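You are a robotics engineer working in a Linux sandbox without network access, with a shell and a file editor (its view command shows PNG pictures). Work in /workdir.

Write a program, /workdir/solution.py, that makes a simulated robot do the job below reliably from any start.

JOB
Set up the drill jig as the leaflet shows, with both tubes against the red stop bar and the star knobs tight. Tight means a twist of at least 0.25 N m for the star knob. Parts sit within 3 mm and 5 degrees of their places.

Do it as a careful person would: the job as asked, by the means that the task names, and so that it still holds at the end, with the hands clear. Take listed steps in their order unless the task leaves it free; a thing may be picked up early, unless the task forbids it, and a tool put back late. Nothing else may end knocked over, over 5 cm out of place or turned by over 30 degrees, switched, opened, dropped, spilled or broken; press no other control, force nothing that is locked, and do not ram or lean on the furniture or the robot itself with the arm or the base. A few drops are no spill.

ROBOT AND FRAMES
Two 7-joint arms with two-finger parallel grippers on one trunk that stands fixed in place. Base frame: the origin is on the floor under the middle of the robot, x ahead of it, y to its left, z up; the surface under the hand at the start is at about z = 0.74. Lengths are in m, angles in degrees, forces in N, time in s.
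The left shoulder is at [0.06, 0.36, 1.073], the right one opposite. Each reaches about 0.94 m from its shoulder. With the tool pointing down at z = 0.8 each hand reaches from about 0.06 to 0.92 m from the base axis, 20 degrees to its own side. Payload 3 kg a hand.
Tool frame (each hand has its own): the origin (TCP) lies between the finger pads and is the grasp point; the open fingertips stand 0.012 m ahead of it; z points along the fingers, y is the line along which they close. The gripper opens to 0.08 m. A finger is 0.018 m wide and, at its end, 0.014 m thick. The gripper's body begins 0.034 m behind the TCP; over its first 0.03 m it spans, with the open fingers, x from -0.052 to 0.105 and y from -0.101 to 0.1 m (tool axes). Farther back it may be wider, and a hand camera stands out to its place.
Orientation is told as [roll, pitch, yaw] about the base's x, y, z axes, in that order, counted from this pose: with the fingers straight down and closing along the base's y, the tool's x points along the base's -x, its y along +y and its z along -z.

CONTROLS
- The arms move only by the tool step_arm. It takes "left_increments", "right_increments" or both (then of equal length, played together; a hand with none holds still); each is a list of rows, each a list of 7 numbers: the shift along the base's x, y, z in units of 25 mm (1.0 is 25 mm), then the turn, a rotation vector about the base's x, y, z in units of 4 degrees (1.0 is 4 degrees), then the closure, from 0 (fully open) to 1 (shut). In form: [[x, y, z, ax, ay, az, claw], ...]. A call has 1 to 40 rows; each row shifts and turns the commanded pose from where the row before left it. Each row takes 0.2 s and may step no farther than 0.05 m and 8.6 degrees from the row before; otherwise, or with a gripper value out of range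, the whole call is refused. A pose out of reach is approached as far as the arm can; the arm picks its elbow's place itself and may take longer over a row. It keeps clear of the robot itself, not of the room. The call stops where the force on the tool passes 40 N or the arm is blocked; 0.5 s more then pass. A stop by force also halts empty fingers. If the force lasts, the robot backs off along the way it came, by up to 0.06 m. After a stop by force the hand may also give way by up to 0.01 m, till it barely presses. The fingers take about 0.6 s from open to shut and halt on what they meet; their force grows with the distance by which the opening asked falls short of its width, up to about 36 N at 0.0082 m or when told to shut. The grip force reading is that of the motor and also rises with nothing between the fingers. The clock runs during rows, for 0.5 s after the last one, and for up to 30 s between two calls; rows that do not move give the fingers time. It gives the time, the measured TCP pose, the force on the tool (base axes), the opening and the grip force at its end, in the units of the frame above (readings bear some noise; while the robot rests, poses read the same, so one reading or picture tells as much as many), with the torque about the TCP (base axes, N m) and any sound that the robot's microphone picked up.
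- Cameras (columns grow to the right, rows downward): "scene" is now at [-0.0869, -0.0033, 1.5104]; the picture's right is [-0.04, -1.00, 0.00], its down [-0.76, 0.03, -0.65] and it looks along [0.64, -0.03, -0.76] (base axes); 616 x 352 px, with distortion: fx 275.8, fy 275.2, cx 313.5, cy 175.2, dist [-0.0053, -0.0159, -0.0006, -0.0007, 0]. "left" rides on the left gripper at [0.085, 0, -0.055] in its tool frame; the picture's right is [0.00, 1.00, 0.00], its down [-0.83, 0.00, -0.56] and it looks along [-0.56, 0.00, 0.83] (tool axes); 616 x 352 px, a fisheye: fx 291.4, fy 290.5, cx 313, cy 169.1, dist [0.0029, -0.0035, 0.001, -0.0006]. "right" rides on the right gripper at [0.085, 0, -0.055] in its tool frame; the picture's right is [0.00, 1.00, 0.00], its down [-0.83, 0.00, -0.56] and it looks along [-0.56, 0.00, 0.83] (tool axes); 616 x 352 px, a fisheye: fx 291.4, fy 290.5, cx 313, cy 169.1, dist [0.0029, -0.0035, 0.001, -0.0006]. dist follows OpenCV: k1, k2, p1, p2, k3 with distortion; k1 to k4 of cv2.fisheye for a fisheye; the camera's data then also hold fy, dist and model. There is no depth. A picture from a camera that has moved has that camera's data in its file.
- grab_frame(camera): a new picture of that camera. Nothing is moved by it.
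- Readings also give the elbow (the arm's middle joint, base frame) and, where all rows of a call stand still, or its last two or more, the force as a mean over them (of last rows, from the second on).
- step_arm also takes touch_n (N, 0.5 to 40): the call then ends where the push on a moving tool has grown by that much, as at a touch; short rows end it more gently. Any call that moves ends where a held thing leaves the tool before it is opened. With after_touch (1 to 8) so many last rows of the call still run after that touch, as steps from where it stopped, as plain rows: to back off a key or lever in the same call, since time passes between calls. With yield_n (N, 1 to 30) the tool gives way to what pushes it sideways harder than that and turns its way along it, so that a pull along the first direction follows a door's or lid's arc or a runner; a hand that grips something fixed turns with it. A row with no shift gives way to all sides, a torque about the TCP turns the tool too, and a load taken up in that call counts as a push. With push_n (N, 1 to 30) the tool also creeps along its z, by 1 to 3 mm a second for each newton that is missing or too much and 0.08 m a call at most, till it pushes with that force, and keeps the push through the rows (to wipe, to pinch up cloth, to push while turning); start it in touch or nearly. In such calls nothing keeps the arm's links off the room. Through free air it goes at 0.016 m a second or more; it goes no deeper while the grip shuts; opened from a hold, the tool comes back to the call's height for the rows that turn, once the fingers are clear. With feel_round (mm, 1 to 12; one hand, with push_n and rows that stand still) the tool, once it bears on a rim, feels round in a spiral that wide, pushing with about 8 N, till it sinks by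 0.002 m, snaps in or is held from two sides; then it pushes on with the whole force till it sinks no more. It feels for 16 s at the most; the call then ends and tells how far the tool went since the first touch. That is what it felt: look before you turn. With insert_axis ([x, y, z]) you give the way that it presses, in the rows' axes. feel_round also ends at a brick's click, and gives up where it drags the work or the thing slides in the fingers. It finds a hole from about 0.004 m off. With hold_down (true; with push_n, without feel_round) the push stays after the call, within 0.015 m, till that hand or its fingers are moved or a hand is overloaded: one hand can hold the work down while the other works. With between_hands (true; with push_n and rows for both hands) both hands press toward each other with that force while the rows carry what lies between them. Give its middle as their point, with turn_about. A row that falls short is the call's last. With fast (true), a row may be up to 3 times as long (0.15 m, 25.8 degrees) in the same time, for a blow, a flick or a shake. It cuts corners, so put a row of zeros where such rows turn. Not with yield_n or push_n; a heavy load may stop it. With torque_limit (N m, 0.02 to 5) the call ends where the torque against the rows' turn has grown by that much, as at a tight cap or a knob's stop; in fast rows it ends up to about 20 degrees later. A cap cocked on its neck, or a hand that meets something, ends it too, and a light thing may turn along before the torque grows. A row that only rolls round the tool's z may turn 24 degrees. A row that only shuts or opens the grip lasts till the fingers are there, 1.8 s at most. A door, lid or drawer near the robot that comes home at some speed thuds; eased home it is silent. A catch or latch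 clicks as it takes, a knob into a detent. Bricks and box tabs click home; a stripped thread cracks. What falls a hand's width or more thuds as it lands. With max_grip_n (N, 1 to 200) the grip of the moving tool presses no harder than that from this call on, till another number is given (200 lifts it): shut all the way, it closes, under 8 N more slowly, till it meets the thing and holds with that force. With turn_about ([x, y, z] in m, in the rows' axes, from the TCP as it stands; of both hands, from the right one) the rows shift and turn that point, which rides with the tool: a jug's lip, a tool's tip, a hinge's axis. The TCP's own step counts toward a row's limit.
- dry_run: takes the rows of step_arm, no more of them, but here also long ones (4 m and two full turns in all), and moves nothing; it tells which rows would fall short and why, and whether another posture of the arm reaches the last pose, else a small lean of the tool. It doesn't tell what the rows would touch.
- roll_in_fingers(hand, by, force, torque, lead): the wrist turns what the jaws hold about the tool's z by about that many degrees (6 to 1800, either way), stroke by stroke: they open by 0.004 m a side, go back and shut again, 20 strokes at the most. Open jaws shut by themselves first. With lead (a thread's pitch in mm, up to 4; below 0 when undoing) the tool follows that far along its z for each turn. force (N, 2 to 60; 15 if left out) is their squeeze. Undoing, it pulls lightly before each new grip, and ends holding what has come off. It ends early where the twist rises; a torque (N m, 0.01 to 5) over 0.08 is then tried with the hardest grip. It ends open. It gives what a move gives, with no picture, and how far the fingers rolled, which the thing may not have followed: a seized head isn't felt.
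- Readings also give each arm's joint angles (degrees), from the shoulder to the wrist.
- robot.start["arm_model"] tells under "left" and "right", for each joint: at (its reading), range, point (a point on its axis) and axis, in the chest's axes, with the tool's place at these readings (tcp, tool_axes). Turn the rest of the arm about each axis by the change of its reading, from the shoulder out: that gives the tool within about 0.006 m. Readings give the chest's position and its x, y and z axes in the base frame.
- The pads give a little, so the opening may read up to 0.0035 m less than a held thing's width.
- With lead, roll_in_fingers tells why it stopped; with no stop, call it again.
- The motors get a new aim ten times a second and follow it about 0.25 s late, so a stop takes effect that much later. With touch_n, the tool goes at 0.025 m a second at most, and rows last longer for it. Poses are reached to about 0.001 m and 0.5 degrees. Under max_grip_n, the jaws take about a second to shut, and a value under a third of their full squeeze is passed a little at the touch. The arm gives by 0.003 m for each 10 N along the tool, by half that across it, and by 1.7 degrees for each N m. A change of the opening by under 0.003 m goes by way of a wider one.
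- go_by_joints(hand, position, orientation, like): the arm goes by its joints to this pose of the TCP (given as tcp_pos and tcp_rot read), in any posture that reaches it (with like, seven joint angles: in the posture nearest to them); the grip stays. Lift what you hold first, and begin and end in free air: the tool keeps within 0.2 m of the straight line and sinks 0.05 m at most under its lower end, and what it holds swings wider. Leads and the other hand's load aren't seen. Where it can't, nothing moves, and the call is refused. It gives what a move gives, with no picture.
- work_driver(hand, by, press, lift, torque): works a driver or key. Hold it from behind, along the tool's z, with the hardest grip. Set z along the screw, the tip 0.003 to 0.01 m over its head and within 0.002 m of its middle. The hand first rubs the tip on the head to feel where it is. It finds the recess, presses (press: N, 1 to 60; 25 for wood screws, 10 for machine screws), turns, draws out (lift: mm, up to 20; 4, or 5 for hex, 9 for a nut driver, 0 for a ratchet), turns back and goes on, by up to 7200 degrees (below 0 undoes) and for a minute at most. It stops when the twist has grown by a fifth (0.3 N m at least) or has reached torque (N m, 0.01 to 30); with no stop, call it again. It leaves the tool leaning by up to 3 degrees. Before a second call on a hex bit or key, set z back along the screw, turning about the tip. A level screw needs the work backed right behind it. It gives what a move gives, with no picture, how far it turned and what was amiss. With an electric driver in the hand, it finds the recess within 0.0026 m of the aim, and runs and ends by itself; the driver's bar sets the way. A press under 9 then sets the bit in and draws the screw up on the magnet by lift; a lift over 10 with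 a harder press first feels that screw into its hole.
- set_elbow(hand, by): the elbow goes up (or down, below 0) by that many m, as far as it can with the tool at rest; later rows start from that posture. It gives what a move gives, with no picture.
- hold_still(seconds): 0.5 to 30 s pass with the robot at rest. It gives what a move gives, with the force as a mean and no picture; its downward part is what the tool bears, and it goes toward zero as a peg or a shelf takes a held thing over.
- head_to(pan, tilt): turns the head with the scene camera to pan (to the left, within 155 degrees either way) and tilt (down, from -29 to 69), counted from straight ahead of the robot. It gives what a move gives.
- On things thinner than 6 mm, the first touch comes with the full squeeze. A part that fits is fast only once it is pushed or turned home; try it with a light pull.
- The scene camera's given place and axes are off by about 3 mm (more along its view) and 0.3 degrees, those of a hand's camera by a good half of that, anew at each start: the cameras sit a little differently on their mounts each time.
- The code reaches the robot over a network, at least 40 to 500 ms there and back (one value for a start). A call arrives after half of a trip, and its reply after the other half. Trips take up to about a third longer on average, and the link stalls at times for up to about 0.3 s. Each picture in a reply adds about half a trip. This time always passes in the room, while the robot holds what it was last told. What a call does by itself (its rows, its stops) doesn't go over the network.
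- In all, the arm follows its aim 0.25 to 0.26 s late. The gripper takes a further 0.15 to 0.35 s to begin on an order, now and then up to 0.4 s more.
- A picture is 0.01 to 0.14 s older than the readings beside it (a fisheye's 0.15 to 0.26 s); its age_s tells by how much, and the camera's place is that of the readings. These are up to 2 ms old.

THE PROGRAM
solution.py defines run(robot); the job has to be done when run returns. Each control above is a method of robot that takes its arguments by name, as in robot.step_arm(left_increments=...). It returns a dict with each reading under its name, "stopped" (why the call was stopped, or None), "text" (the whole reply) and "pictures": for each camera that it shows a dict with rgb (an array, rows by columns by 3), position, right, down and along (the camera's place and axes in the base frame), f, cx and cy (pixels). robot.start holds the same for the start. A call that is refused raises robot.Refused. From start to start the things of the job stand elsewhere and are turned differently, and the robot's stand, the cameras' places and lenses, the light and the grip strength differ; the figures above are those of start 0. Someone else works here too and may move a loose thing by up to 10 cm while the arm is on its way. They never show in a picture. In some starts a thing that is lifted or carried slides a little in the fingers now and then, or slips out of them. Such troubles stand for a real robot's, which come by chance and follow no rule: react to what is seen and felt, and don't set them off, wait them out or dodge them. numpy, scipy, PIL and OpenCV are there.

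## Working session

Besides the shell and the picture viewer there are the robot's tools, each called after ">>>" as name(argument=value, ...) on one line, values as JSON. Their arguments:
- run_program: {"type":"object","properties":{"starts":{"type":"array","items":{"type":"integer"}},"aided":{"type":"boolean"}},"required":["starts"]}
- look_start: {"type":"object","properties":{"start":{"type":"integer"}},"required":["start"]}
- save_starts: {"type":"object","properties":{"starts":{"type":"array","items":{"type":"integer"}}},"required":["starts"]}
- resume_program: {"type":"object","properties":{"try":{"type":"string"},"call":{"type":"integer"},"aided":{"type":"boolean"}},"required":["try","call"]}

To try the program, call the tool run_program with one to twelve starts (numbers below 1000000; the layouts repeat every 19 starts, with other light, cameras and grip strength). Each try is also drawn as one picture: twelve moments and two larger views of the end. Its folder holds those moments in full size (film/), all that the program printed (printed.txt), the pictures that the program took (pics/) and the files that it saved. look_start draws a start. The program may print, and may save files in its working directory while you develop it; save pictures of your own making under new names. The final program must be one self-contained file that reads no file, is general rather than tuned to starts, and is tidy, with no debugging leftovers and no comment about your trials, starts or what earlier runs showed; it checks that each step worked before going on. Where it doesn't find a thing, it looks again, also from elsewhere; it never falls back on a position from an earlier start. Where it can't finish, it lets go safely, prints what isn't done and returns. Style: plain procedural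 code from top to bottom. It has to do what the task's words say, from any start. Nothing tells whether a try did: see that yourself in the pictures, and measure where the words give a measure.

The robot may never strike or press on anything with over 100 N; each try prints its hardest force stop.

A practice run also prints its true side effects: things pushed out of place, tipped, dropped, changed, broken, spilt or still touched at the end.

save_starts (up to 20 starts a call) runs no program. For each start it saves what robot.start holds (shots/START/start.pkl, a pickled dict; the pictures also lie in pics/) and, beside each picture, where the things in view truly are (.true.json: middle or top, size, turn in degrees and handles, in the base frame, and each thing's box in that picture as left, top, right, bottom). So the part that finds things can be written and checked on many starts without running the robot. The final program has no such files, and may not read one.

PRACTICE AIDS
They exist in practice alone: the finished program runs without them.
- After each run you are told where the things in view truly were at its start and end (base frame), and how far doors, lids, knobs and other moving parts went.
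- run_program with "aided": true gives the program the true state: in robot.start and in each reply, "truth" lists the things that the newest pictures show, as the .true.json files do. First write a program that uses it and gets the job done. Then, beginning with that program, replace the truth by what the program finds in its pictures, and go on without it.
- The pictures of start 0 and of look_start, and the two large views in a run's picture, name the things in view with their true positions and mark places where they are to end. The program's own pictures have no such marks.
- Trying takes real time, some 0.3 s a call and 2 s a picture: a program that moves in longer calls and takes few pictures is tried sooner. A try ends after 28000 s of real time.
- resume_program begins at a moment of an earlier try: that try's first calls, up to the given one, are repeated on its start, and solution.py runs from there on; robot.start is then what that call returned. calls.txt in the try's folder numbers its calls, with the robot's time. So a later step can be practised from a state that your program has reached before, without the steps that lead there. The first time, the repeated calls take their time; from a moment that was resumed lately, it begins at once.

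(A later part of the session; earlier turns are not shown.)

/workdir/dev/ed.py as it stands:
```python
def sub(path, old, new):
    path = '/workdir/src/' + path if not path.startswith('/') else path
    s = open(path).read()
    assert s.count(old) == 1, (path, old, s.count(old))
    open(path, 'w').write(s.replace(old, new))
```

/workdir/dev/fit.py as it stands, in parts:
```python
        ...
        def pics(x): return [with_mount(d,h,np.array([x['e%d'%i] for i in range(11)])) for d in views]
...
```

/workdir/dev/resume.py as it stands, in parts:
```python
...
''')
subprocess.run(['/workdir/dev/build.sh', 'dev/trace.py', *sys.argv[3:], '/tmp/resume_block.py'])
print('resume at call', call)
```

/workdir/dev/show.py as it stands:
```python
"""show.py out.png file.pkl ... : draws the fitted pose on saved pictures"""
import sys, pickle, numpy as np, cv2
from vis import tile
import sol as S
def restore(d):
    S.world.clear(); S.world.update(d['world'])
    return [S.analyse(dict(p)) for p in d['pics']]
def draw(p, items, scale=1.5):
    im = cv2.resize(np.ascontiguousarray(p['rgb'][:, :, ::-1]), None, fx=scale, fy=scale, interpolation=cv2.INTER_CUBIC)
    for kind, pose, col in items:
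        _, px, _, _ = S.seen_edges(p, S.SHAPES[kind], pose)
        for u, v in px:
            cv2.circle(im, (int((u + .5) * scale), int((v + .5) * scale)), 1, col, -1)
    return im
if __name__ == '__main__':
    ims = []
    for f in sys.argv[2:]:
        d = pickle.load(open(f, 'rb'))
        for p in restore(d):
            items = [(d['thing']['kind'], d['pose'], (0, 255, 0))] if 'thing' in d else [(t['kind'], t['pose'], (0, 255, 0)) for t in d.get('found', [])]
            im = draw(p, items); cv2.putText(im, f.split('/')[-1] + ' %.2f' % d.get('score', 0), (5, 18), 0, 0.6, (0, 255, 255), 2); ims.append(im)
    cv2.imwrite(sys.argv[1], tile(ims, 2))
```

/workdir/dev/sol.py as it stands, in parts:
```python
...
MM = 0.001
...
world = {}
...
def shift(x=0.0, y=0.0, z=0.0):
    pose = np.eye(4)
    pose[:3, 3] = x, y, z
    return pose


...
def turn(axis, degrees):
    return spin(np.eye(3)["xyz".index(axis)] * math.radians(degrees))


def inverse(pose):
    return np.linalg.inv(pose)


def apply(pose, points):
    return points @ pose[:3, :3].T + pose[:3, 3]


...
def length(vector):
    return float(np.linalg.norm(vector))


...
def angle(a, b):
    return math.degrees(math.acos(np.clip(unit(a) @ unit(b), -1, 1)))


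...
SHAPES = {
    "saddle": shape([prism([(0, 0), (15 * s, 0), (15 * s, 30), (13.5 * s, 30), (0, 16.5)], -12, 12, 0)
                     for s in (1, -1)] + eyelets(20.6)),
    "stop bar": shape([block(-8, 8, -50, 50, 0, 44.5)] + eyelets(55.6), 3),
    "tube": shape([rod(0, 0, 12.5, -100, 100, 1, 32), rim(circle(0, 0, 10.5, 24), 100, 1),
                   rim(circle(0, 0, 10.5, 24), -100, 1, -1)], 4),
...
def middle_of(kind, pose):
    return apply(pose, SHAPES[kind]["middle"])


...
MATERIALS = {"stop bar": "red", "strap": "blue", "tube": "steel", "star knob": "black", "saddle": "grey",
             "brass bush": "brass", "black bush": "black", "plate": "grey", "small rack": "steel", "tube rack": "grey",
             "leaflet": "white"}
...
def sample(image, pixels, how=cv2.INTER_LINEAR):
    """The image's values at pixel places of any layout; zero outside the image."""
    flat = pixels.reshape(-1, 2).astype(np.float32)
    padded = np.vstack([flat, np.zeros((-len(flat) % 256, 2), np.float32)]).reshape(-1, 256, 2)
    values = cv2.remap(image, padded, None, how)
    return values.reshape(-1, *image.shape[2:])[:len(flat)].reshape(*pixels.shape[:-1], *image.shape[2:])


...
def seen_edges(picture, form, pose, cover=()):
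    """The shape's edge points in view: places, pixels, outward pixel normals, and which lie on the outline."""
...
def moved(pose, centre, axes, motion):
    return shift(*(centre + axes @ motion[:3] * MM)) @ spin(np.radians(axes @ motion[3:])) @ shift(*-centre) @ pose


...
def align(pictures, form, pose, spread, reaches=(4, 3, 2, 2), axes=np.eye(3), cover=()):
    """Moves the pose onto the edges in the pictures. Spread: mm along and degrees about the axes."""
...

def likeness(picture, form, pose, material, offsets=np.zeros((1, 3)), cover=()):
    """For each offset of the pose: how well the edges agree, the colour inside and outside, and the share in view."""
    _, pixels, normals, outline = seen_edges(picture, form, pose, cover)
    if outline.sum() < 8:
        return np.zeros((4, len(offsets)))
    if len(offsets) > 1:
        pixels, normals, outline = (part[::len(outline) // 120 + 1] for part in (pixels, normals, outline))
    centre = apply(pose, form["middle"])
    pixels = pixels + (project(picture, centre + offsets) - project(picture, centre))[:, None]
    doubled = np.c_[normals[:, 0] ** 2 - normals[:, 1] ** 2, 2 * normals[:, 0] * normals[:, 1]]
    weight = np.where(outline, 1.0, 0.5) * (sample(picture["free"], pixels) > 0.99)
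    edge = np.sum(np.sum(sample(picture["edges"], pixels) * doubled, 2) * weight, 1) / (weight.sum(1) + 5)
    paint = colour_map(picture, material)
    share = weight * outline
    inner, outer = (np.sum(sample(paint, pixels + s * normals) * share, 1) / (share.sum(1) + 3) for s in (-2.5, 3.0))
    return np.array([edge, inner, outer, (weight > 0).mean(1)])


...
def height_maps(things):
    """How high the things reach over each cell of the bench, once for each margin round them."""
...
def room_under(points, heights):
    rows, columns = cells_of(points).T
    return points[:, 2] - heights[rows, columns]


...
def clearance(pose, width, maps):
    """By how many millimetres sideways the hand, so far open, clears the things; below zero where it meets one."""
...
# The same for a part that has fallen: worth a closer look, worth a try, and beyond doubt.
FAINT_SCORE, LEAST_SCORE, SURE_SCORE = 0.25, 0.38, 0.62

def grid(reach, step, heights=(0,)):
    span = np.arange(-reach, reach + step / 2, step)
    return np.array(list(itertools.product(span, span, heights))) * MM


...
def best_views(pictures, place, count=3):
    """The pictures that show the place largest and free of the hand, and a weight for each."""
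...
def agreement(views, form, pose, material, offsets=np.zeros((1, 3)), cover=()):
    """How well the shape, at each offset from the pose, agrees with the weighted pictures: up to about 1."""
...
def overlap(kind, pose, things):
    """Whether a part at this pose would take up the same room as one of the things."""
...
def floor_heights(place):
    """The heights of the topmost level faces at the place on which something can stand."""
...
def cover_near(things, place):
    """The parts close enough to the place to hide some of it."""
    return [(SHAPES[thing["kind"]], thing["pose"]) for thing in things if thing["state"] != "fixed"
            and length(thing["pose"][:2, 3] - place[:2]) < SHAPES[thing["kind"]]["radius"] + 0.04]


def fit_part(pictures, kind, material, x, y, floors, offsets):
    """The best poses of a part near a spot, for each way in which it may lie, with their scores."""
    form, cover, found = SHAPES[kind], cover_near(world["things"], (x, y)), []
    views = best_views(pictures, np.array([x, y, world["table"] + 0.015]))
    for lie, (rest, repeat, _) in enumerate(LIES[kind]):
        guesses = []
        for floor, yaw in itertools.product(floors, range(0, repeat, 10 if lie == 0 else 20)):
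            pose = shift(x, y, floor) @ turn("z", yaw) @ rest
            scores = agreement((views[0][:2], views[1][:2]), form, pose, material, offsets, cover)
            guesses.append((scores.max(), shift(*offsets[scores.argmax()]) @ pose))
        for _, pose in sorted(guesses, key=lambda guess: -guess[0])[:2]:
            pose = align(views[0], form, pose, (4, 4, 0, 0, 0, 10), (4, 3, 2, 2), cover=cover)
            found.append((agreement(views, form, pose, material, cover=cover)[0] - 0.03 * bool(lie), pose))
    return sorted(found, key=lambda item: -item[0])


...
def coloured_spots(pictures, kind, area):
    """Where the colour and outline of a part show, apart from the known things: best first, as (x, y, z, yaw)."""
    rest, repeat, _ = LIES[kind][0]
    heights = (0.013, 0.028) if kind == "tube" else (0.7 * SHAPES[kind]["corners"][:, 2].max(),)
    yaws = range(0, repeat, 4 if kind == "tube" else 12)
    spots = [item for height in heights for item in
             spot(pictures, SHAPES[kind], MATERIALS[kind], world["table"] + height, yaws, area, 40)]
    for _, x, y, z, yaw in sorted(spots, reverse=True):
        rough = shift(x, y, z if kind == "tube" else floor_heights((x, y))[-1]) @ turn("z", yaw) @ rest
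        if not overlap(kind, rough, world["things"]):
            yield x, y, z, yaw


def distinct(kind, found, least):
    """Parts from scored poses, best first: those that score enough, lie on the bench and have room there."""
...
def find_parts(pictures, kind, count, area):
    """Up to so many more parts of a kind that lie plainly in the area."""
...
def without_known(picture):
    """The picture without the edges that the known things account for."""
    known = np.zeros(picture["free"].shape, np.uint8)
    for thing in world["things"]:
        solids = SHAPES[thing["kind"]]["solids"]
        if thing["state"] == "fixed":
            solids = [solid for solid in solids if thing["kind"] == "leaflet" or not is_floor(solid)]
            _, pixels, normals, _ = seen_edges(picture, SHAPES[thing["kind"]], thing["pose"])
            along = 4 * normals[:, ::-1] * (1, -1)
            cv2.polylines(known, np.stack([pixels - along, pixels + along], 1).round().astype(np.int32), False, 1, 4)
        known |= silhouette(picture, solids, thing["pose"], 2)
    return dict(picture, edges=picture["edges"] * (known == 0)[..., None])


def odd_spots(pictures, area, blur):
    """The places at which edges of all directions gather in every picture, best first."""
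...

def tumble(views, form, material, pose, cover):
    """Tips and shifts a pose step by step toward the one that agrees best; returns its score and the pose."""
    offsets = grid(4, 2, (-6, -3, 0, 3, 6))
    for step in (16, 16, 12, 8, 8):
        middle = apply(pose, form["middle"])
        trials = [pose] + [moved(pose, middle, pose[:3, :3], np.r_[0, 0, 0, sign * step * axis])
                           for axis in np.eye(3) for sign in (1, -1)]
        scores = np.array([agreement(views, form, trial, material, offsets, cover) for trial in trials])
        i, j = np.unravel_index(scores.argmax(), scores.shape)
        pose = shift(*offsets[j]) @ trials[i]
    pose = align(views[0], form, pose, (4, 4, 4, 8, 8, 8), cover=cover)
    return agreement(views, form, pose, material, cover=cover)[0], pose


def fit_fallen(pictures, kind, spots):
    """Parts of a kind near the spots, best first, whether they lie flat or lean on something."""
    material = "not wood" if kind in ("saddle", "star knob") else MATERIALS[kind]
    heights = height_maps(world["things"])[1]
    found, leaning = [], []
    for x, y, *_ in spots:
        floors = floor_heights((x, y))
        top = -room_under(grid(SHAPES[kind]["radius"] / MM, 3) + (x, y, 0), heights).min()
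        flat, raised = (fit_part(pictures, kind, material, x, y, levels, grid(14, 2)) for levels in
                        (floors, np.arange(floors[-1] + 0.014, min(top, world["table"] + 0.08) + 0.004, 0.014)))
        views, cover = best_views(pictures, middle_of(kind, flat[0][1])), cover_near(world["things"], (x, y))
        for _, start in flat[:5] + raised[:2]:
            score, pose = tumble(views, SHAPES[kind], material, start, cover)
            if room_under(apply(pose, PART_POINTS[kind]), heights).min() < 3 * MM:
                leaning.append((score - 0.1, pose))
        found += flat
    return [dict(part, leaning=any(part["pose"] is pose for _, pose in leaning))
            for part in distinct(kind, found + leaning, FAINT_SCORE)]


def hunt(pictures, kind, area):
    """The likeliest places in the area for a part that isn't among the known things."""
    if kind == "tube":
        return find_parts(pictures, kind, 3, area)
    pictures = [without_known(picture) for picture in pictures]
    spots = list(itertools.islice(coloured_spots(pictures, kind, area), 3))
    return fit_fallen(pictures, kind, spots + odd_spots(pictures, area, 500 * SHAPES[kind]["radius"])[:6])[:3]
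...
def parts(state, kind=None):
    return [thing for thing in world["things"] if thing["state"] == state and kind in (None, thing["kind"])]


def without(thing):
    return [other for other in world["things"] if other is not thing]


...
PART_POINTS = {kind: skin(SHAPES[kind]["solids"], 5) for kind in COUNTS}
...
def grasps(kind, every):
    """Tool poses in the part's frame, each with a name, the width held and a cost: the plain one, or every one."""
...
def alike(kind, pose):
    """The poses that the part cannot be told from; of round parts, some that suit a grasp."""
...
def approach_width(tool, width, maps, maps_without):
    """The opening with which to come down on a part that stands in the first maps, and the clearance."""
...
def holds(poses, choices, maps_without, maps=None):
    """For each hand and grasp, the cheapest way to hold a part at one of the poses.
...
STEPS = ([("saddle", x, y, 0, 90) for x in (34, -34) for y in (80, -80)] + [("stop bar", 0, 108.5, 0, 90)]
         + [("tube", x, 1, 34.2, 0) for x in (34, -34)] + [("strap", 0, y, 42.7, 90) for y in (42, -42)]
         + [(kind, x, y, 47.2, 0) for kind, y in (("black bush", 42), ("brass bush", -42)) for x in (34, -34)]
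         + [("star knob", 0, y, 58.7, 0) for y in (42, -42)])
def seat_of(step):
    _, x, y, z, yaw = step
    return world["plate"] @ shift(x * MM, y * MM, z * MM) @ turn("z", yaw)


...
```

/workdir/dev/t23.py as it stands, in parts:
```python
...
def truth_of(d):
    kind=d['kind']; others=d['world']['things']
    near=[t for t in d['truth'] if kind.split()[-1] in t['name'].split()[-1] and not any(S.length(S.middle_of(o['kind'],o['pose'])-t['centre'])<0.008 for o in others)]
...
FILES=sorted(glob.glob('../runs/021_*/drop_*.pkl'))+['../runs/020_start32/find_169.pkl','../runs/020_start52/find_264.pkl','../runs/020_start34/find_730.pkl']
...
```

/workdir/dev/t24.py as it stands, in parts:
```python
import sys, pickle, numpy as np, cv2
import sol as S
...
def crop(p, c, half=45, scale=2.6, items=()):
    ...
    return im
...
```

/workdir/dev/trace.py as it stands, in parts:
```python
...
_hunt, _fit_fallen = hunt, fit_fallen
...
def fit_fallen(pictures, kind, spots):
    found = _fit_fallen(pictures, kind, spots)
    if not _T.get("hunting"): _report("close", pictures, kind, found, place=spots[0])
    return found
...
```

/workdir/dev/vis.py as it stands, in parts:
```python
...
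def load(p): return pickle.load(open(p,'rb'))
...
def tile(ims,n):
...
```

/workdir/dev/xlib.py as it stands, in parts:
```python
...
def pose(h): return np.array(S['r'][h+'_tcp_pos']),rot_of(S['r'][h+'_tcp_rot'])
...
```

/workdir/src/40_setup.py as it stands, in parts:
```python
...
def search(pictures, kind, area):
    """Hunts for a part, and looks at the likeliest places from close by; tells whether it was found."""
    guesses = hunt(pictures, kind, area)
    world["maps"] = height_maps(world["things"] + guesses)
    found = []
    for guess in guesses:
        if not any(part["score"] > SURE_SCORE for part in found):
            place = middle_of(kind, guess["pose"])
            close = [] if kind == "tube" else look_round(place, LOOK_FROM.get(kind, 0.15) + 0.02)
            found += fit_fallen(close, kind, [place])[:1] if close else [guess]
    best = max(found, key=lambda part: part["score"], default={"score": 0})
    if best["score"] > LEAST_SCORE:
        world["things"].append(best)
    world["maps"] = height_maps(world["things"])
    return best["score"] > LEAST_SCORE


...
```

View /workdir/my/h3.png

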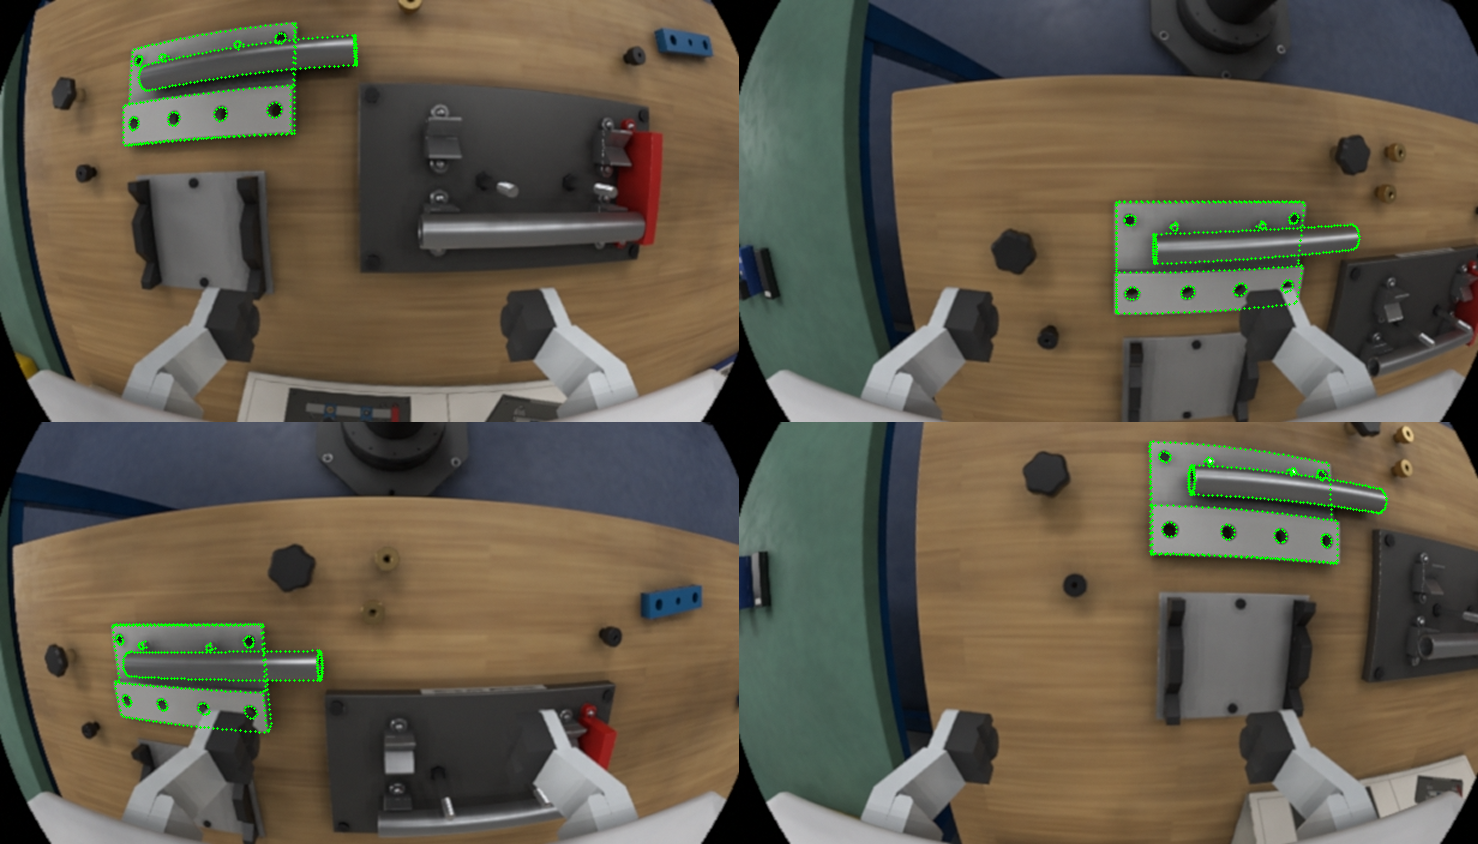

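```bash
cd /workdir/dev && cat > t26.py <<'EOF'
import sys, pickle, numpy as np, cv2
from sol import *
w=pickle.load(open('../runs/022_start49/world_06_call425.pkl','rb')); world.update(w); world['maps']=height_maps(world['things'])
tube=parts('loose','tube')[0]; rack=parts('fixed','small rack')[0]
maps=height_maps(without(tube))
for name,g,wd,c in grasps('tube',True):
    if name[2]==0:
        print(name,[ (approach_width(p@g,wd,world['maps'],maps)[1]) for p in alike('tube',tube['pose'])[:5]], [clearance(p@g,wd+0.007,maps) for p in alike('tube',seat_of(STEPS[6]))[:5]])
picks=holds(alike('tube',tube['pose']),grasps('tube',True),maps,world['maps']); print(len(picks),sorted((round(v['cost'],1),k) for k,v in picks.items())[:10])
puts=holds(alike('tube',seat_of(STEPS[6])),grasps('tube',True),maps); print(len(puts),sorted((round(v['cost'],1),k) for k,v in puts.items())[:10])
EOF
python3 t26.py
```

```text
(0, (0, 0, 0), 0) [-1, -1, -1, -1, -1] [12, 12, 12, 12, -1]
(0, (0, -20, 0), 0) [-1, -1, -1, -1, -1] [2, 8, 2, 8, -1]
(0, (0, 20, 0), 0) [-1, -1, -1, -1, -1] [-1, 4, 0, 6, -1]
(0, (0, -40, 0), 0) [-1, -1, -1, -1, -1] [-1, -1, -1, 0, -1]
(0, (0, 40, 0), 0) [-1, -1, -1, -1, -1] [-1, -1, -1, 2, -1]
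(0, (0, 0, 3), 0) [-1, -1, -1, -1, -1] [12, 12, 12, 12, -1]
(0, (0, -20, 3), 0) [-1, -1, -1, -1, -1] [8, 8, 2, 8, -1]
(0, (0, 20, 3), 0) [-1, -1, -1, -1, -1] [4, 4, 2, 6, -1]
(0, (0, -40, 3), 0) [-1, -1, -1, -1, -1] [-1, -1, -1, 2, -1]
(0, (0, 40, 3), 0) [-1, -1, -1, -1, -1] [-1, -1, -1, 4, -1]
0 []
189 [(np.float64(0.0), ('left', 0, (0, 0, 0), 0)), (np.float64(0.0), ('right', 0, (0, 0, 0), 0)), (np.float64(0.5), ('left', 0, (0, 0, 3), 0)), (np.float64(0.5), ('right', 0, (0, 0, 3), 0)), (np.float64(0.8), ('left', 0, (0, 0, 0), 5)), (np.float64(0.8), ('left', 0, (0, 0, 0), 355)), (np.float64(0.8), ('right', 0, (0, 0, 0), 5)), (np.float64(0.8), ('right', 0, (0, 0, 0), 355)), (np.float64(1.0), ('left', 0, (0, 0, 0), 10)), (np.float64(1.0), ('left', 0, (0, 0, 0), 350))]
```

```bash
cd /workdir/dev && cat > t27.py <<'EOF'
import sys, glob, pickle, time, numpy as np
from sol import *
import sol as S
from show import restore
from t23 import truth_of
files=sorted(glob.glob('../runs/022_*/close_*.pkl'))
def terms(pics,kind,pose):
    material = "not wood" if kind in ("saddle", "star knob") else MATERIALS[kind]
    cover=cover_near(world['things'],pose[:3,3]); out=[]
    for ps in (pics,[without_known(p) for p in pics]):
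        L=np.array([likeness(p,SHAPES[kind],pose,material,cover=cover)[:,0] for p in ps]); out.append((L[:,:3]*L[:,3:]).sum(0)/(L[:,3].sum()+1e-6))
    return 'e%.2f/%.2f i%.2f o%.2f'%(out[0][0],out[1][0],out[0][1],out[0][2])
for f in files:
    d=pickle.load(open(f,'rb')); pics=restore(d); tr,place=truth_of(d); kind=d['kind']
    for t in d['found'][:1]:
        err=length(middle_of(kind,t['pose'])-tr['centre'])*1000 if tr else 999
        print(f[17:],kind,'tilt',tr and tr['tilt'],'%.2f err %.0f tilt %d'%(t['score'],err,angle(t['pose'][:3,2],(0,0,1))),terms(pics,kind,t['pose']), np.round(apply(inverse(world['plate']),t['pose'][:3,3])*1000) if err>20 else '')
EOF
python3 t27.py; grep -n "strap" ../runs/022_start47/log.txt | sed -n '3,22p' | cut -c1-170; sed -n '312,330p' ../runs/022_start47/log.txt | cut -c1-190
```

```text
39/close_134.pkl saddle tilt 0 0.63 err 2 tilt 0 e0.61/0.56 i0.91 o0.76 
39/close_502.pkl strap tilt 42 0.43 err 11 tilt 41 e0.42/0.37 i0.72 o0.27 
39/close_514.pkl strap tilt 42 0.49 err 5 tilt 37 e0.54/0.50 i0.54 o0.10 
39/close_588.pkl strap tilt 90 0.78 err 2 tilt 90 e0.77/0.77 i0.61 o0.01 
39/close_635.pkl strap tilt 90 0.68 err 2 tilt 90 e0.77/0.77 i0.50 o0.11 
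39/close_711.pkl black bush tilt 0 0.88 err 2 tilt 0 e0.79/0.79 i0.73 o0.00 
39/close_816.pkl brass bush tilt 90 0.54 err 1 tilt 89 e0.48/0.44 i0.54 o0.04 
43/close_139.pkl saddle tilt 0 0.55 err 2 tilt 0 e0.54/0.47 i0.98 o0.98 
43/close_210.pkl saddle tilt 90 0.49 err 2 tilt 89 e0.52/0.48 i0.97 o0.79 
43/close_223.pkl saddle tilt 90 0.26 err 204 tilt 90 e0.16/0.06 i0.98 o0.94 [ -79. -233.   11.]
43/close_264.pkl saddle tilt 90 0.38 err 2 tilt 89 e0.51/0.47 i0.97 o0.80 
43/close_277.pkl saddle tilt 90 0.41 err 182 tilt 0 e0.24/0.06 i0.73 o0.32 [   4. -244.  -16.]
43/close_289.pkl saddle tilt 90 0.29 err 186 tilt 0 e0.15/0.06 i0.81 o0.66 [ -64. -212.   -1.]
43/close_497.pkl saddle tilt 90 0.64 err 1 tilt 89 e0.58/0.53 i0.91 o0.55 
43/close_538.pkl saddle tilt 90 0.63 err 2 tilt 90 e0.55/0.51 i0.77 o0.27 
45/close_168.pkl saddle tilt 90 0.47 err 2 tilt 90 e0.47/0.41 i0.96 o0.73 
45/close_180.pkl saddle tilt 90 0.47 err 197 tilt 52 e0.38/0.18 i0.94 o0.42 [   4. -260.  -15.]
45/close_296.pkl saddle tilt 90 0.58 err 2 tilt 90 e0.51/0.46 i0.93 o0.59 
45/close_308.pkl saddle tilt 90 0.35 err 606 tilt 90 e0.24/0.24 i0.87 o0.65 [-249. -556.   -4.]
45/close_364.pkl saddle tilt 90 0.62 err 1 tilt 89 e0.56/0.56 i0.63 o0.09 
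45/close_377.pkl saddle tilt 90 0.26 err 173 tilt 9 e0.21/0.02 i0.90 o0.69 [ 63. -93.  25.]
45/close_390.pkl saddle tilt 90 0.32 err 110 tilt 167 e0.27/0.01 i0.90 o0.65 [60. 84. 43.]
45/close_434.pkl saddle tilt 90 0.64 err 1 tilt 90 e0.56/0.56 i0.66 o0.07 
45/close_482.pkl saddle tilt 0 0.82 err 2 tilt 0 e0.71/0.71 i0.76 o0.04 
47/close_230.pkl saddle tilt 0 0.79 err 2 tilt 0 e0.67/0.67 i0.76 o0.06 
47/close_489.pkl strap tilt 180 0.96 err 1 tilt 0 e0.86/0.86 i0.79 o0.00 
47/close_682.pkl strap tilt 180 0.87 err 2 tilt 0 e0.83/0.83 i0.62 o0.00 
47/close_855.pkl black bush tilt 90 0.68 err 2 tilt 89 e0.61/0.61 i0.66 o0.07 
47/close_981.pkl brass bush tilt 90 0.66 err 2 tilt 90 e0.48/0.48 i0.84 o0.10 
48/close_209.pkl saddle tilt 0 0.73 err 1 tilt 0 e0.63/0.63 i0.69 o0.06 
48/close_285.pkl stop bar tilt 114 0.87 err 2 tilt 113 e0.78/0.67 i0.98 o0.09 
48/close_332.pkl stop bar tilt 90 0.86 err 2 tilt 90 e0.78/0.76 i0.98 o0.10 
49/close_160.pkl saddle tilt 0 0.73 err 1 tilt 0 e0.63/0.60 i0.72 o0.15 
49/close_233.pkl saddle tilt 180 0.70 err 1 tilt 179 e0.63/0.61 i0.68 o0.10 
49/close_299.pkl saddle tilt 90 0.63 err 1 tilt 90 e0.56/0.54 i0.65 o0.09 
49/close_346.pkl saddle tilt 0 0.84 err 1 tilt 0 e0.72/0.72 i0.78 o0.05 
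193:[443 898s] do_step ((strap, 0, 42, 42.7, 90))
194: [443 898s] plan  -> (0.00146, strap:looseP[514.6, 557.8, 740.2][0, 0, 78], {left c0.0 w26/46 P[514.6, 557.8, 755.2][0, 0, -12]}, {left c0.0 w26/33 P[669.8, 140.6, 81
196:   [448 906s] refit strap 1 moved [-0.4 -0.6  0. ] [-0. -0.  0.] score 1.08 P[514.2, 557.3, 740.2][0, 0, 78]
199:   [456 924s] TRUE in hand strap [-0.2  0.3  0.1] tilt 0 yaw -102.0 op25.9
205: [464 938s] find_again (strap:looseP[564.4, 125.5, 858.2][19, -11, 128], P[669.8, 140.6, 798.9][0, 0, 90])
206:  [477 964s] hunt strap TRUE [-129, 40, -8] tilt 180 | 0.98/1.3/0  0.40/40.0/88L
207:  [489 999s] hunt close strap TRUE [-129, 40, -8] tilt 180 | 0.96/1.3/0
209: [489 999s] plan  -> (0.00146, strap:looseP[615.2, 301.0, 740.2][0, 0, 147], {left c0.0 w26/46 P[615.2, 301.0, 755.2][0, 0, 57]}, {left c0.0 w26/33 P[669.8, 140.6, 81
211:   [493 1007s] refit strap 1 moved [-0.2  0.3  0. ] [ 0.  -0.  -0.3] score 1.07 P[615.1, 301.4, 740.2][0, 0, 147]
214:   [501 1025s] TRUE in hand strap [-1.8  0.   0.2] tilt 0 yaw 147.0 op25.8
218:   [507 1039s] TRUE in hand strap [-1.3 -0.3  0.2] tilt 0 yaw -90.0 op25.8
222:  [516 1053s] refit strap 1 moved [-0.7 -0.7  0. ] [0. 0. 0.] score 0.86 P[669.1, 139.9, 798.9][0, 0, 90]
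225:[516 1053s] do_step ((strap, 0, -42, 42.7, 90))
226: [516 1053s] plan  -> (11.1, strap:looseP[540.7, 137.7, 740.2][0, 0, 170], {left c2.3 w26/68 P[540.4, 137.5, 755.2][0, 5, -140]}, {left c0.8 w26/33 P[532.2, 338.4, 75
228:   [520 1064s] refit strap 1 moved [ 1.5  0.4 -0. ] [-0.   0.  -0.2] score 0.90 P[542.3, 138.1, 740.2][0, 0, 169]
231:   [528 1083s] TRUE in hand strap [-1.6 -0.1  0.2] tilt 180 yaw -51.0 op25.7
233:   [531 1091s] TRUE in hand strap [-1.7  0.4  0.6] tilt 179 yaw 59.0 op25.7
236:  [536 1099s] refit strap 1 moved [ 2.1 -1.1 -0. ] [-0.  -0.  -0.4] score 1.02 P[534.0, 337.5, 740.2][0, 0, -120]
238: [536 1099s] plan  -> (0.00146, strap:looseP[534.0, 337.5, 740.2][0, 0, -120], {left c0.0 w26/46 P[534.0, 337.5, 755.2][0, 0, -30]}, {left c0.0 w26/33 P[669.8, 56.6, 
240:   [540 1106s] refit strap 1 moved [-0.2 -0.2 -0. ] [-0.  -0.  -0.1] score 1.00 P[533.7, 337.3, 740.2][0, 0, -120]
  [682 1381s] hunt close strap TRUE [-41, 263, -8] tilt 180 | 0.87/2.0/0
 [682 1381s] find_again  -> None cpu10
 [682 1381s] plan  -> (0.00146, strap:looseP[629.2, 360.0, 740.2][0, 0, 61], {left c0.0 w26/46 P[629.2, 360.0, 755.2][0, 0, -29]}, {left c0.0 w26/33 P[669.8, 56.6, 813.9][0, 0, -180]}, True)
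 [682 1381s] move_part 
   [686 1388s] refit strap 1 moved [-0.1  0.2 -0. ] [-0. -0. -0.] score 1.01 P[629.1, 360.2, 740.2][0, 0, 61]
   [690 1401s] step_arm {'touch_n': 5} LP[-40.2, 261.4, -0.3][0, 0, -29] F[-1.5, 0.1, 0.2] op45.7 g0  
  [691 1403s] pick_up  -> P[0.6, 0.0, 15.5][-180, 0, -90] 
   [692 1403s] TRUE in hand strap [0.4 0.5 0.3] tilt 180 yaw 61.0 op25.6
   [694 1411s] carry  -> True 
   [695 1411s] TRUE in hand strap [ 1.  -0.3  0.5] tilt 179 yaw -90.0 op25.6
   [698 1416s] step_arm {'touch_n': 6} LP[0.1, -43.6, 85.0][0, 0, 180] F[-0.5, 0.2, 0.0] op25.6 g42 STOP stopped in row 3 (left hand): touch 
   [699 1419s] step_arm {'push_n': 15} LP[0.1, -43.7, 85.0][0, 0, 180] F[-2.7, 1.7, 12.1] op25.6 g41  
   [703 1424s] step_arm {'touch_n': 6} LP[-0.2, -41.6, 84.1][0, 0, 180] F[-0.1, 0.2, -1.8] op25.6 g41 STOP stopped in row 3 (left hand): touch 
   [704 1427s] step_arm {'push_n': 15, 'feel_round': 4} LP[-0.7, -40.8, 62.5][0, 0, 180] F[-0.1, 0.0, 0.1] op25.6 g41 STOP stopped in row 8 (left hand): it sank and bears again, or is held f
  [704 1427s] put_in_place  -> False 
   [705 1427s] TRUE in hand strap [ 0.3 -0.2  0.2] tilt 180 yaw -90.0 op25.6
   [708 1440s] carry  -> True 
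   [709 1440s] TRUE in hand strap [ 1.  -0.4  0.8] tilt 180 yaw 120.0 op25.6
   [710 1444s] step_arm {'touch_n': 4} LP[-137.2, 239.6, -0.1][0, 0, 30] F[0.4, -0.4, -1.9] op25.6 g42 STOP stopped in row 8 (left hand): touch 
```

```bash
cd /workdir/dev && cat > t28.py <<'EOF'
import sys, pickle, numpy as np, cv2
from sol import *
from show import restore
from t24 import crop
from vis import tile
ims=[]
for f in ('022_start47/close_489','022_start47/close_682'):
    d=pickle.load(open('../runs/%s.pkl'%f,'rb')); pics=restore(d); t=d['found'][0]; c=middle_of('strap',t['pose'])
    for p in pics:
        ims.append(crop(p,c,110,1.5))
    flip=t['pose']@shift(z=0.016)@turn('y',180)
    for p in pics[:1]:
        ims.append(crop(dict(p,rgb=np.repeat((255*np.linalg.norm(p['edges'],axis=2)).astype(np.uint8)[...,None],3,2)),c,110,1.5,[('strap',flip,(0,0,255))]))
cv2.imwrite('../my/h4.png',tile(ims,4))
EOF
python3 t28.py
```

```text
(no output)
```

View /workdir/my/h4.png

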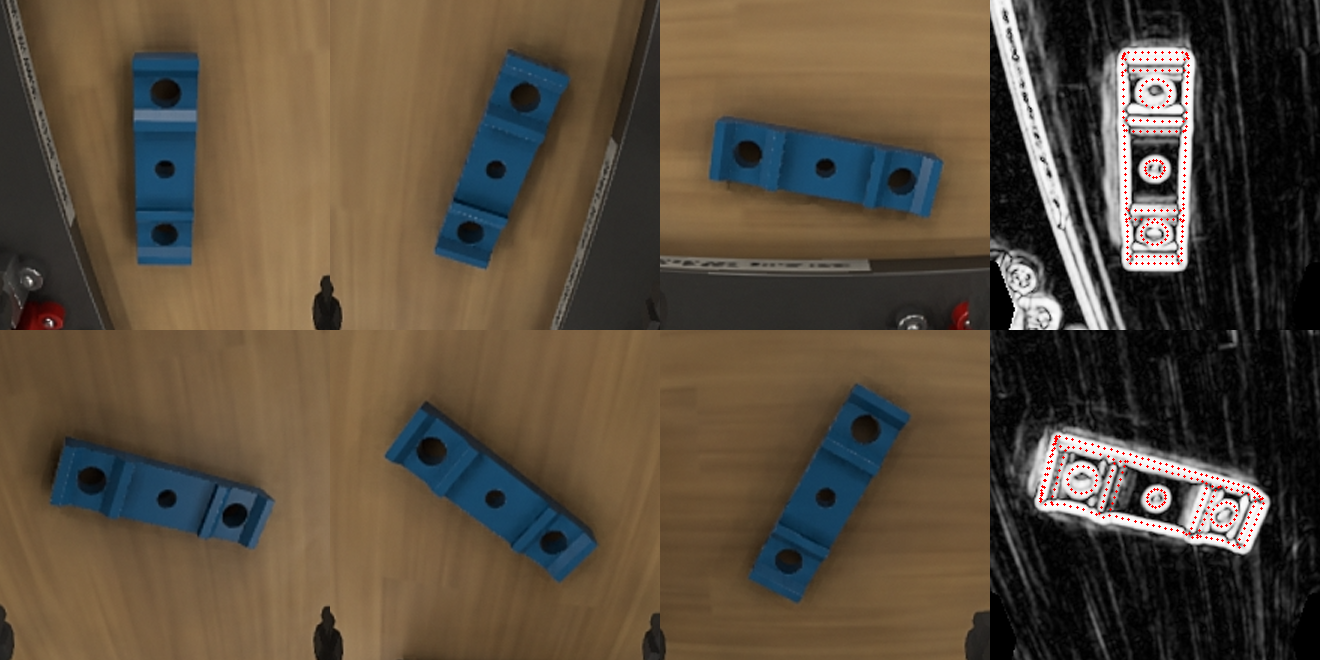

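```bash
cd /workdir/dev && cat > t29.py <<'EOF'
import sys, glob, pickle, time, numpy as np
from sol import *
from show import restore
from t23 import truth_of, FILES
files=sorted(glob.glob('../runs/022_*/close_*.pkl'))+FILES
def evidence(pictures, form, pose, cover):
    total = 0
    for picture in pictures:
        _, pixels, normals, outline = seen_edges(picture, form, pose, cover)
        if len(pixels) < 3: continue
        doubled = np.c_[normals[:, 0] ** 2 - normals[:, 1] ** 2, 2 * normals[:, 0] * normals[:, 1]]
        total += np.sum((np.sum(sample(picture["edges"], pixels) * doubled, 1) - 0.25) * (sample(picture["free"], pixels) > 0.99))
    return total / len(pictures) / len(form["points"])
out=[]
for n,f in enumerate(files):
    if n%2!=int(sys.argv[1]): continue
    d=pickle.load(open(f,'rb')); pics=restore(d); tr,place=truth_of(d); kind=d['kind']
    if kind=='tube' or tr is None or ('close' in f and length(np.array(tr['centre'])-place)>0.03): continue
    x,y=tr['centre'][:2]; material = "not wood" if kind in ("saddle", "star knob") else MATERIALS[kind]
    cover=cover_near(world['things'],(x,y)); form=SHAPES[kind]
    flat=fit_part(pics,kind,material,x+0.003,y-0.002,floor_heights((x,y)),grid(14,2))
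    views=best_views(pics,np.array(tr['centre']))
    free=[tumble(views,form,material,p,cover) for _,p in flat[:5]]
    rows=[(agreement(views,form,p,material,cover=cover)[0],evidence(pics,form,p,cover),length(middle_of(kind,p)-tr['centre'])*1000,angle(p[:3,2],(0,0,1)),L) for L,l in ((0,flat),(1,free)) for _,p in l]
    out.append((f[8:],kind,tr['tilt'],rows))
pickle.dump(out,open('/tmp/ev%s.pkl'%sys.argv[1],'wb'))
EOF
export OMP_NUM_THREADS=1; (python3 t29.py 0 & python3 t29.py 1; wait); cat > t30.py <<'EOF'
import pickle
D=pickle.load(open('/tmp/ev0.pkl','rb'))+pickle.load(open('/tmp/ev1.pkl','rb'))
for k in (0,0.5,1,2,4):
  for pen in (0.05,0.1,0.15):
    bad=[];marg=[]
    for f,kind,tilt,rows in D:
        s=lambda r:(r[0]+k*r[1])/(1+0.3*k)-pen*r[4]
        ok=lambda r:r[2]<3.5 and abs(r[3]-tilt)<9
        if not any(ok(r) for r in rows): continue
        m=max(s(r) for r in rows if ok(r))-max([s(r) for r in rows if not ok(r)],default=0); marg.append(m)
        if m<0: bad.append(f.split('/')[1][:-4]+kind[:4]+'%.2f'%m)
    print(k,pen,len(bad),sum(m<0.03 for m in marg),len(marg),bad if pen==0.1 else '')
print([(f,kind,tilt) for f,kind,tilt,rows in D if not any(r[2]<3.5 and abs(r[3]-tilt)<9 for r in rows)])
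EOF
python3 t30.py
```

```text
0 0.05 7 10 63 
0 0.1 7 10 63 ['drop_457bras-0.10', 'drop_520star-0.01', 'close_489stra-0.13', 'close_332stop-0.18', 'drop_219sadd-0.05', 'drop_441bras-0.00', 'find_264stop-0.26']
0 0.15 7 9 63 
0.5 0.05 6 9 63 
0.5 0.1 6 9 63 ['drop_457bras-0.10', 'drop_520star-0.01', 'close_489stra-0.10', 'close_332stop-0.18', 'drop_219sadd-0.06', 'find_264stop-0.27']
0.5 0.15 6 8 63 
1 0.05 6 8 63 
1 0.1 6 8 63 ['drop_457bras-0.10', 'drop_520star-0.01', 'close_489stra-0.07', 'close_332stop-0.17', 'drop_219sadd-0.06', 'find_264stop-0.28']
1 0.15 6 7 63 
2 0.05 5 8 63 
2 0.1 6 7 63 ['drop_457bras-0.10', 'drop_520star-0.01', 'close_489stra-0.04', 'close_332stop-0.17', 'drop_219sadd-0.06', 'find_264stop-0.29']
2 0.15 6 7 63 
4 0.05 4 6 63 
4 0.1 5 6 63 ['drop_457bras-0.10', 'drop_520star-0.01', 'close_332stop-0.18', 'drop_219sadd-0.06', 'find_264stop-0.31']
4 0.15 6 6 63 
[('022_start39/close_514.pkl', 'strap', 42), ('022_start39/close_502.pkl', 'strap', 42), ('021_start44/drop_316.pkl', 'strap', 166)]
```

```bash
cd /workdir/dev && python3 - <<'EOF'
import pickle
D=pickle.load(open('/tmp/ev0.pkl','rb'))+pickle.load(open('/tmp/ev1.pkl','rb'))
for f,kind,tilt,rows in D:
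    if any(k in f for k in ('close_332','find_264','close_489','drop_219','drop_457','drop_316')):
        print(f,kind,tilt); print('   ',['%.2f %.3f e%.1f t%d %s'%(r[0],r[1],r[2],r[3],'L'*r[4]) for r in sorted(rows,key=lambda r:-r[0]-4*r[1])[:6]])
EOF
```

```text
021_start27/drop_457.pkl brass bush 90
    ['0.64 0.067 e7.0 t176 L', '0.62 0.069 e7.3 t179 ', '0.61 0.043 e7.6 t0 L', '0.57 0.042 e6.5 t2 L', '0.56 0.037 e6.6 t0 ', '0.52 0.049 e3.9 t79 L']
022_start47/close_489.pkl strap 180
    ['0.93 0.377 e1.5 t178 L', '0.93 0.377 e1.5 t178 L', '0.97 0.329 e3.0 t1 L', '0.96 0.313 e1.3 t0 ', '0.74 0.192 e4.1 t15 L', '0.42 0.078 e1.6 t179 ']
022_start48/close_332.pkl stop bar 90
    ['0.64 0.112 e6.5 t91 L', '0.66 0.095 e4.3 t71 L', '0.47 0.006 e20.4 t30 L', '0.38 0.021 e1.3 t90 ', '0.35 0.022 e1.2 t90 ', '0.43 0.002 e4.1 t15 L']
021_start21/drop_219.pkl saddle 90
    ['0.47 0.021 e7.4 t22 L', '0.46 0.003 e7.2 t22 L', '0.40 0.007 e3.2 t70 L', '0.44 -0.013 e8.7 t69 L', '0.39 -0.005 e5.2 t0 ', '0.39 -0.006 e3.3 t179 ']
021_start44/drop_316.pkl strap 166
    ['0.92 0.284 e2.8 t14 L', '0.92 0.283 e2.7 t14 L', '0.84 0.280 e0.9 t156 L', '0.87 0.236 e4.9 t26 L', '0.73 0.260 e2.7 t175 L', '0.67 0.177 e13.8 t179 ']
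020_start52/find_264.pkl stop bar 87
    ['0.93 0.241 e2.2 t97 L', '0.82 0.186 e1.4 t114 L', '0.79 0.189 e11.5 t90 ', '0.67 0.136 e1.9 t91 L', '0.61 0.117 e11.5 t89 ', '0.58 0.089 e18.6 t11 L']
```

```bash
cd /workdir/dev && python3 - <<'EOF'
from ed import sub
sub('35_find.py', 'range(0, repeat, 10 if lie == 0 else 20)', 'range(0, repeat, 10)')
sub('20_camera.py', '''def likeness(picture''', '''def edge_match(picture, pixels, normals):
    """How plainly the picture has an edge across each normal at its pixel, from -1 to 1."""
    doubled = np.c_[normals[:, 0] ** 2 - normals[:, 1] ** 2, 2 * normals[:, 0] * normals[:, 1]]
    return np.sum(sample(picture["edges"], pixels) * doubled, -1)


def likeness(picture''')
sub('20_camera.py', '''    doubled = np.c_[normals[:, 0] ** 2 - normals[:, 1] ** 2, 2 * normals[:, 0] * normals[:, 1]]
    weight = np.where''', '''    weight = np.where''')
sub('20_camera.py', 'np.sum(np.sum(sample(picture["edges"], pixels) * doubled, 2) * weight, 1)', 'np.sum(edge_match(picture, pixels, normals) * weight, 1)')
sub('35_find.py', 'FAINT_SCORE, LEAST_SCORE, SURE_SCORE = 0.25, 0.38, 0.62', 'FAINT_SCORE, LEAST_SCORE, SURE_SCORE = 0.1, 0.3, 0.45')
sub('35_find.py', 'heights = (0.013, 0.028) if kind == "tube"', 'heights = (0.013, 0.028, 0.048, 0.07) if kind == "tube"')
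sub('35_find.py', '''        if not overlap(kind, rough, world["things"]):
            yield''', '''        if not overlap(kind, rough, [thing for thing in world["things"] if kind != "tube" or thing["kind"] != "saddle"]):
            yield''')
s=open('/workdir/src/37_hunt.py').read()
i=s.index('def tumble(')
s=s[:i].replace('"""The picture without the edges that the known things account for."""','"""The picture with the edges that the known things account for toned down."""').replace('picture["edges"] * (known == 0)[..., None]','picture["edges"] * (1 - 0.7 * known[..., None].astype(np.float32))')+'''def tumble(views, form, material, pose, cover):
    """Tips and shifts a pose step by step toward the one that agrees best with the pictures."""
    offsets = grid(4, 2, (-6, -3, 0, 3, 6))
    for step in (16, 16, 12, 8, 8):
        middle = apply(pose, form["middle"])
        trials = [pose] + [moved(pose, middle, pose[:3, :3], np.r_[0, 0, 0, sign * step * axis])
                           for axis in np.eye(3) for sign in (1, -1)]
        scores = np.array([agreement(views, form, trial, material, offsets, cover) for trial in trials])
        i, j = np.unravel_index(scores.argmax(), scores.shape)
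        pose = shift(*offsets[j]) @ trials[i]
    return align(views[0], form, pose, (4, 4, 4, 8, 8, 8), cover=cover)


def evidence(views, form, material, pose, cover):
    """A score in which each edge of the shape counts for the pose if it shows, and against it if not."""
    total = 0
    for picture in views[0]:
        _, pixels, normals, _ = seen_edges(picture, form, pose, cover)
        if len(pixels):
            total += (edge_match(picture, pixels, normals) - 0.25) @ sample(picture["free"], pixels)
    return agreement(views, form, pose, material, cover=cover)[0] / 2 + 2 * total / len(form["points"]) / len(views[0])


def fit_fallen(pictures, kind, spots, starts=()):
    """Parts of a kind near the spots, best first, whether they lie flat or lean on something."""
    form, material = SHAPES[kind], "not wood" if kind in ("saddle", "star knob") else MATERIALS[kind]
    heights = height_maps(world["things"])[1]
    found, leaning = [], []
    for x, y, *_ in spots:
        views, cover = best_views(pictures, np.array([x, y, world["table"] + 0.02])), cover_near(world["things"], (x, y))
        floors = floor_heights((x, y))
        top = min(world["table"] + 0.08, -room_under(grid(form["radius"] / MM, 3) + (x, y, 0), heights).min())
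        flat, raised = ([pose for _, pose in fit_part(pictures, kind, material, x, y, levels, grid(14, 2))]
                        for levels in (floors, np.arange(floors[-1] + 0.014, top + 0.004, 0.014)))
        found += [(evidence(views, form, material, pose, cover), pose) for pose in flat]
        for start in flat[:5] + raised[:2] + list(starts):
            pose = tumble(views, form, material, start, cover)
            if room_under(apply(pose, PART_POINTS[kind]), heights).min() < 3 * MM:
                leaning.append((evidence(views, form, material, pose, cover) - 0.08, pose))
    return [dict(part, leaning=any(part["pose"] is pose for _, pose in leaning))
            for part in distinct(kind, found + leaning, FAINT_SCORE)]


def hunt(pictures, kind, area):
    """The likeliest places in the area for a part that isn't among the known things."""
    if kind == "tube":
        return find_parts(pictures, kind, 3, area)
    spots = list(itertools.islice(coloured_spots(pictures, kind, area), 3))
    pictures = [without_known(picture) for picture in pictures]
    return fit_fallen(pictures, kind, spots + odd_spots(pictures, area, 500 * SHAPES[kind]["radius"])[:6])[:3]


'''
open('/workdir/src/37_hunt.py','w').write(s)
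sub('40_setup.py','found += fit_fallen(close, kind, [place])[:1] if close else [guess]','''close = [without_known(picture) for picture in close]
            found += fit_fallen(close, kind, [place], [guess["pose"]])[:1] if close else [guess]''')
s=open('trace.py').read()
s=s.replace('''def fit_fallen(pictures, kind, spots):
    found = _fit_fallen(pictures, kind, spots)''','''def fit_fallen(pictures, kind, spots, starts=()):
    found = _fit_fallen(pictures, kind, spots, starts)''').replace('place=spots[0])','place=spots[0], starts=starts)')
open('trace.py','w').write(s)
EOF
./build.sh dev/trace.py; cat > t25.py <<'EOF'
import sys, glob, pickle, time, numpy as np
from sol import *
from show import restore
from t23 import FILES, truth_of
files = [f for a in sys.argv[2:] for f in (FILES if a == 'old' else sorted(glob.glob('../runs/' + a)))]
for i, f in enumerate(files):
    if i % 2 != int(sys.argv[1]): continue
    d = pickle.load(open(f, 'rb')); pics = restore(d); tr, place = truth_of(d); kind = d['kind']
    if not pics or tr is None: continue
    t0 = time.time()
    found = fit_fallen([without_known(p) for p in pics], kind, [place], d.get('starts', ()))[:1] if 'close' in f else hunt(pics, kind, (place[:2] - 0.2, place[:2] + 0.2))
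    print(i, f[17:-4], kind, 'tilt', tr['tilt'], '|', '  '.join('%.2f/%.0f/%d%s' % (t['score'], length(middle_of(kind, t['pose']) - tr['centre']) * 1000, angle(t['pose'][:3, 2], (0, 0, 1)), 'L' * t.get('leaning', 0)) for t in found), flush=True)
EOF
cat > both.sh <<'EOF'
#!/bin/bash
export OMP_NUM_THREADS=1; s=$1; shift; set -f
(python3 $s 0 "$@" > /tmp/a0.txt & python3 $s 1 "$@" > /tmp/a1.txt; wait); cat /tmp/a0.txt /tmp/a1.txt | sort -n
EOF
chmod +x both.sh; time ./both.sh t25.py '022_*/close_*.pkl' '022_start45/hunt_569.pkl' '022_start45/hunt_617.pkl' '022_start39/hunt_3*.pkl' '022_start39/hunt_490.pkl' '022_start43/hunt_*.pkl'
```

```text
0 39/close_134 saddle tilt 0 | 0.64/2/0
1 39/close_502 strap tilt 42 | 0.32/11/41L
2 39/close_514 strap tilt 42 | 0.47/5/37L
3 39/close_588 strap tilt 90 | 1.01/2/90
4 39/close_635 strap tilt 90 | 0.84/2/90
5 39/close_711 black bush tilt 0 | 0.64/2/0
6 39/close_816 brass bush tilt 90 | 0.37/1/89
7 43/close_139 saddle tilt 0 | 0.51/2/0
8 43/close_210 saddle tilt 90 | 0.47/2/89
9 43/close_223 saddle tilt 90 | 
10 43/close_235 saddle tilt 90 | 
11 43/close_264 saddle tilt 90 | 0.37/2/89
12 43/close_277 saddle tilt 90 | 
13 43/close_289 saddle tilt 90 | 
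14 43/close_497 saddle tilt 90 | 0.57/1/89
15 43/close_538 saddle tilt 90 | 0.57/2/90
16 45/close_168 saddle tilt 90 | 0.42/2/90
17 45/close_180 saddle tilt 90 | 
18 45/close_296 saddle tilt 90 | 0.50/3/90
19 45/close_308 saddle tilt 90 | 0.21/606/90
20 45/close_321 saddle tilt 90 | 
21 45/close_364 saddle tilt 90 | 0.59/1/89
22 45/close_377 saddle tilt 90 | 
23 45/close_390 saddle tilt 90 | 
24 45/close_434 saddle tilt 90 | 0.62/2/90
25 45/close_482 saddle tilt 0 | 0.85/2/0
26 47/close_230 saddle tilt 0 | 0.79/2/0
27 47/close_489 strap tilt 180 | 1.22/1/179
28 47/close_682 strap tilt 180 | 1.24/2/179
29 47/close_855 black bush tilt 90 | 0.51/2/89
30 47/close_981 brass bush tilt 90 | 0.46/2/90
31 48/close_209 saddle tilt 0 | 0.70/1/0
32 48/close_285 stop bar tilt 114 | 0.77/2/113L
33 48/close_332 stop bar tilt 90 | 0.93/2/90
34 49/close_160 saddle tilt 0 | 0.73/1/0
35 49/close_233 saddle tilt 180 | 0.67/1/179
36 49/close_299 saddle tilt 90 | 0.58/1/90
37 49/close_346 saddle tilt 0 | 0.84/1/0
38 45/hunt_569 tube tilt 106 | 0.94/3/9  0.67/176/0
39 45/hunt_617 tube tilt 11 | 0.99/2/0
40 39/hunt_359 tube tilt 124 | 
41 39/hunt_375 tube tilt 124 | 0.72/239/3
42 39/hunt_490 strap tilt 42 | 0.88/2/42L  0.21/25/24L  0.19/318/136L
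43 43/hunt_127 saddle tilt 0 | 0.47/2/0
44 43/hunt_198 saddle tilt 90 | 0.38/2/89
45 43/hunt_252 saddle tilt 90 | 0.31/2/89  0.18/185/179
46 43/hunt_444 tube tilt 0 | 0.75/3/0
47 43/hunt_484 saddle tilt 90 | 0.35/3/90  0.23/24/87L
48 43/hunt_526 saddle tilt 90 | 0.50/2/90
real	1m20.345s
user	2m28.675s
sys	0m0.206s
```

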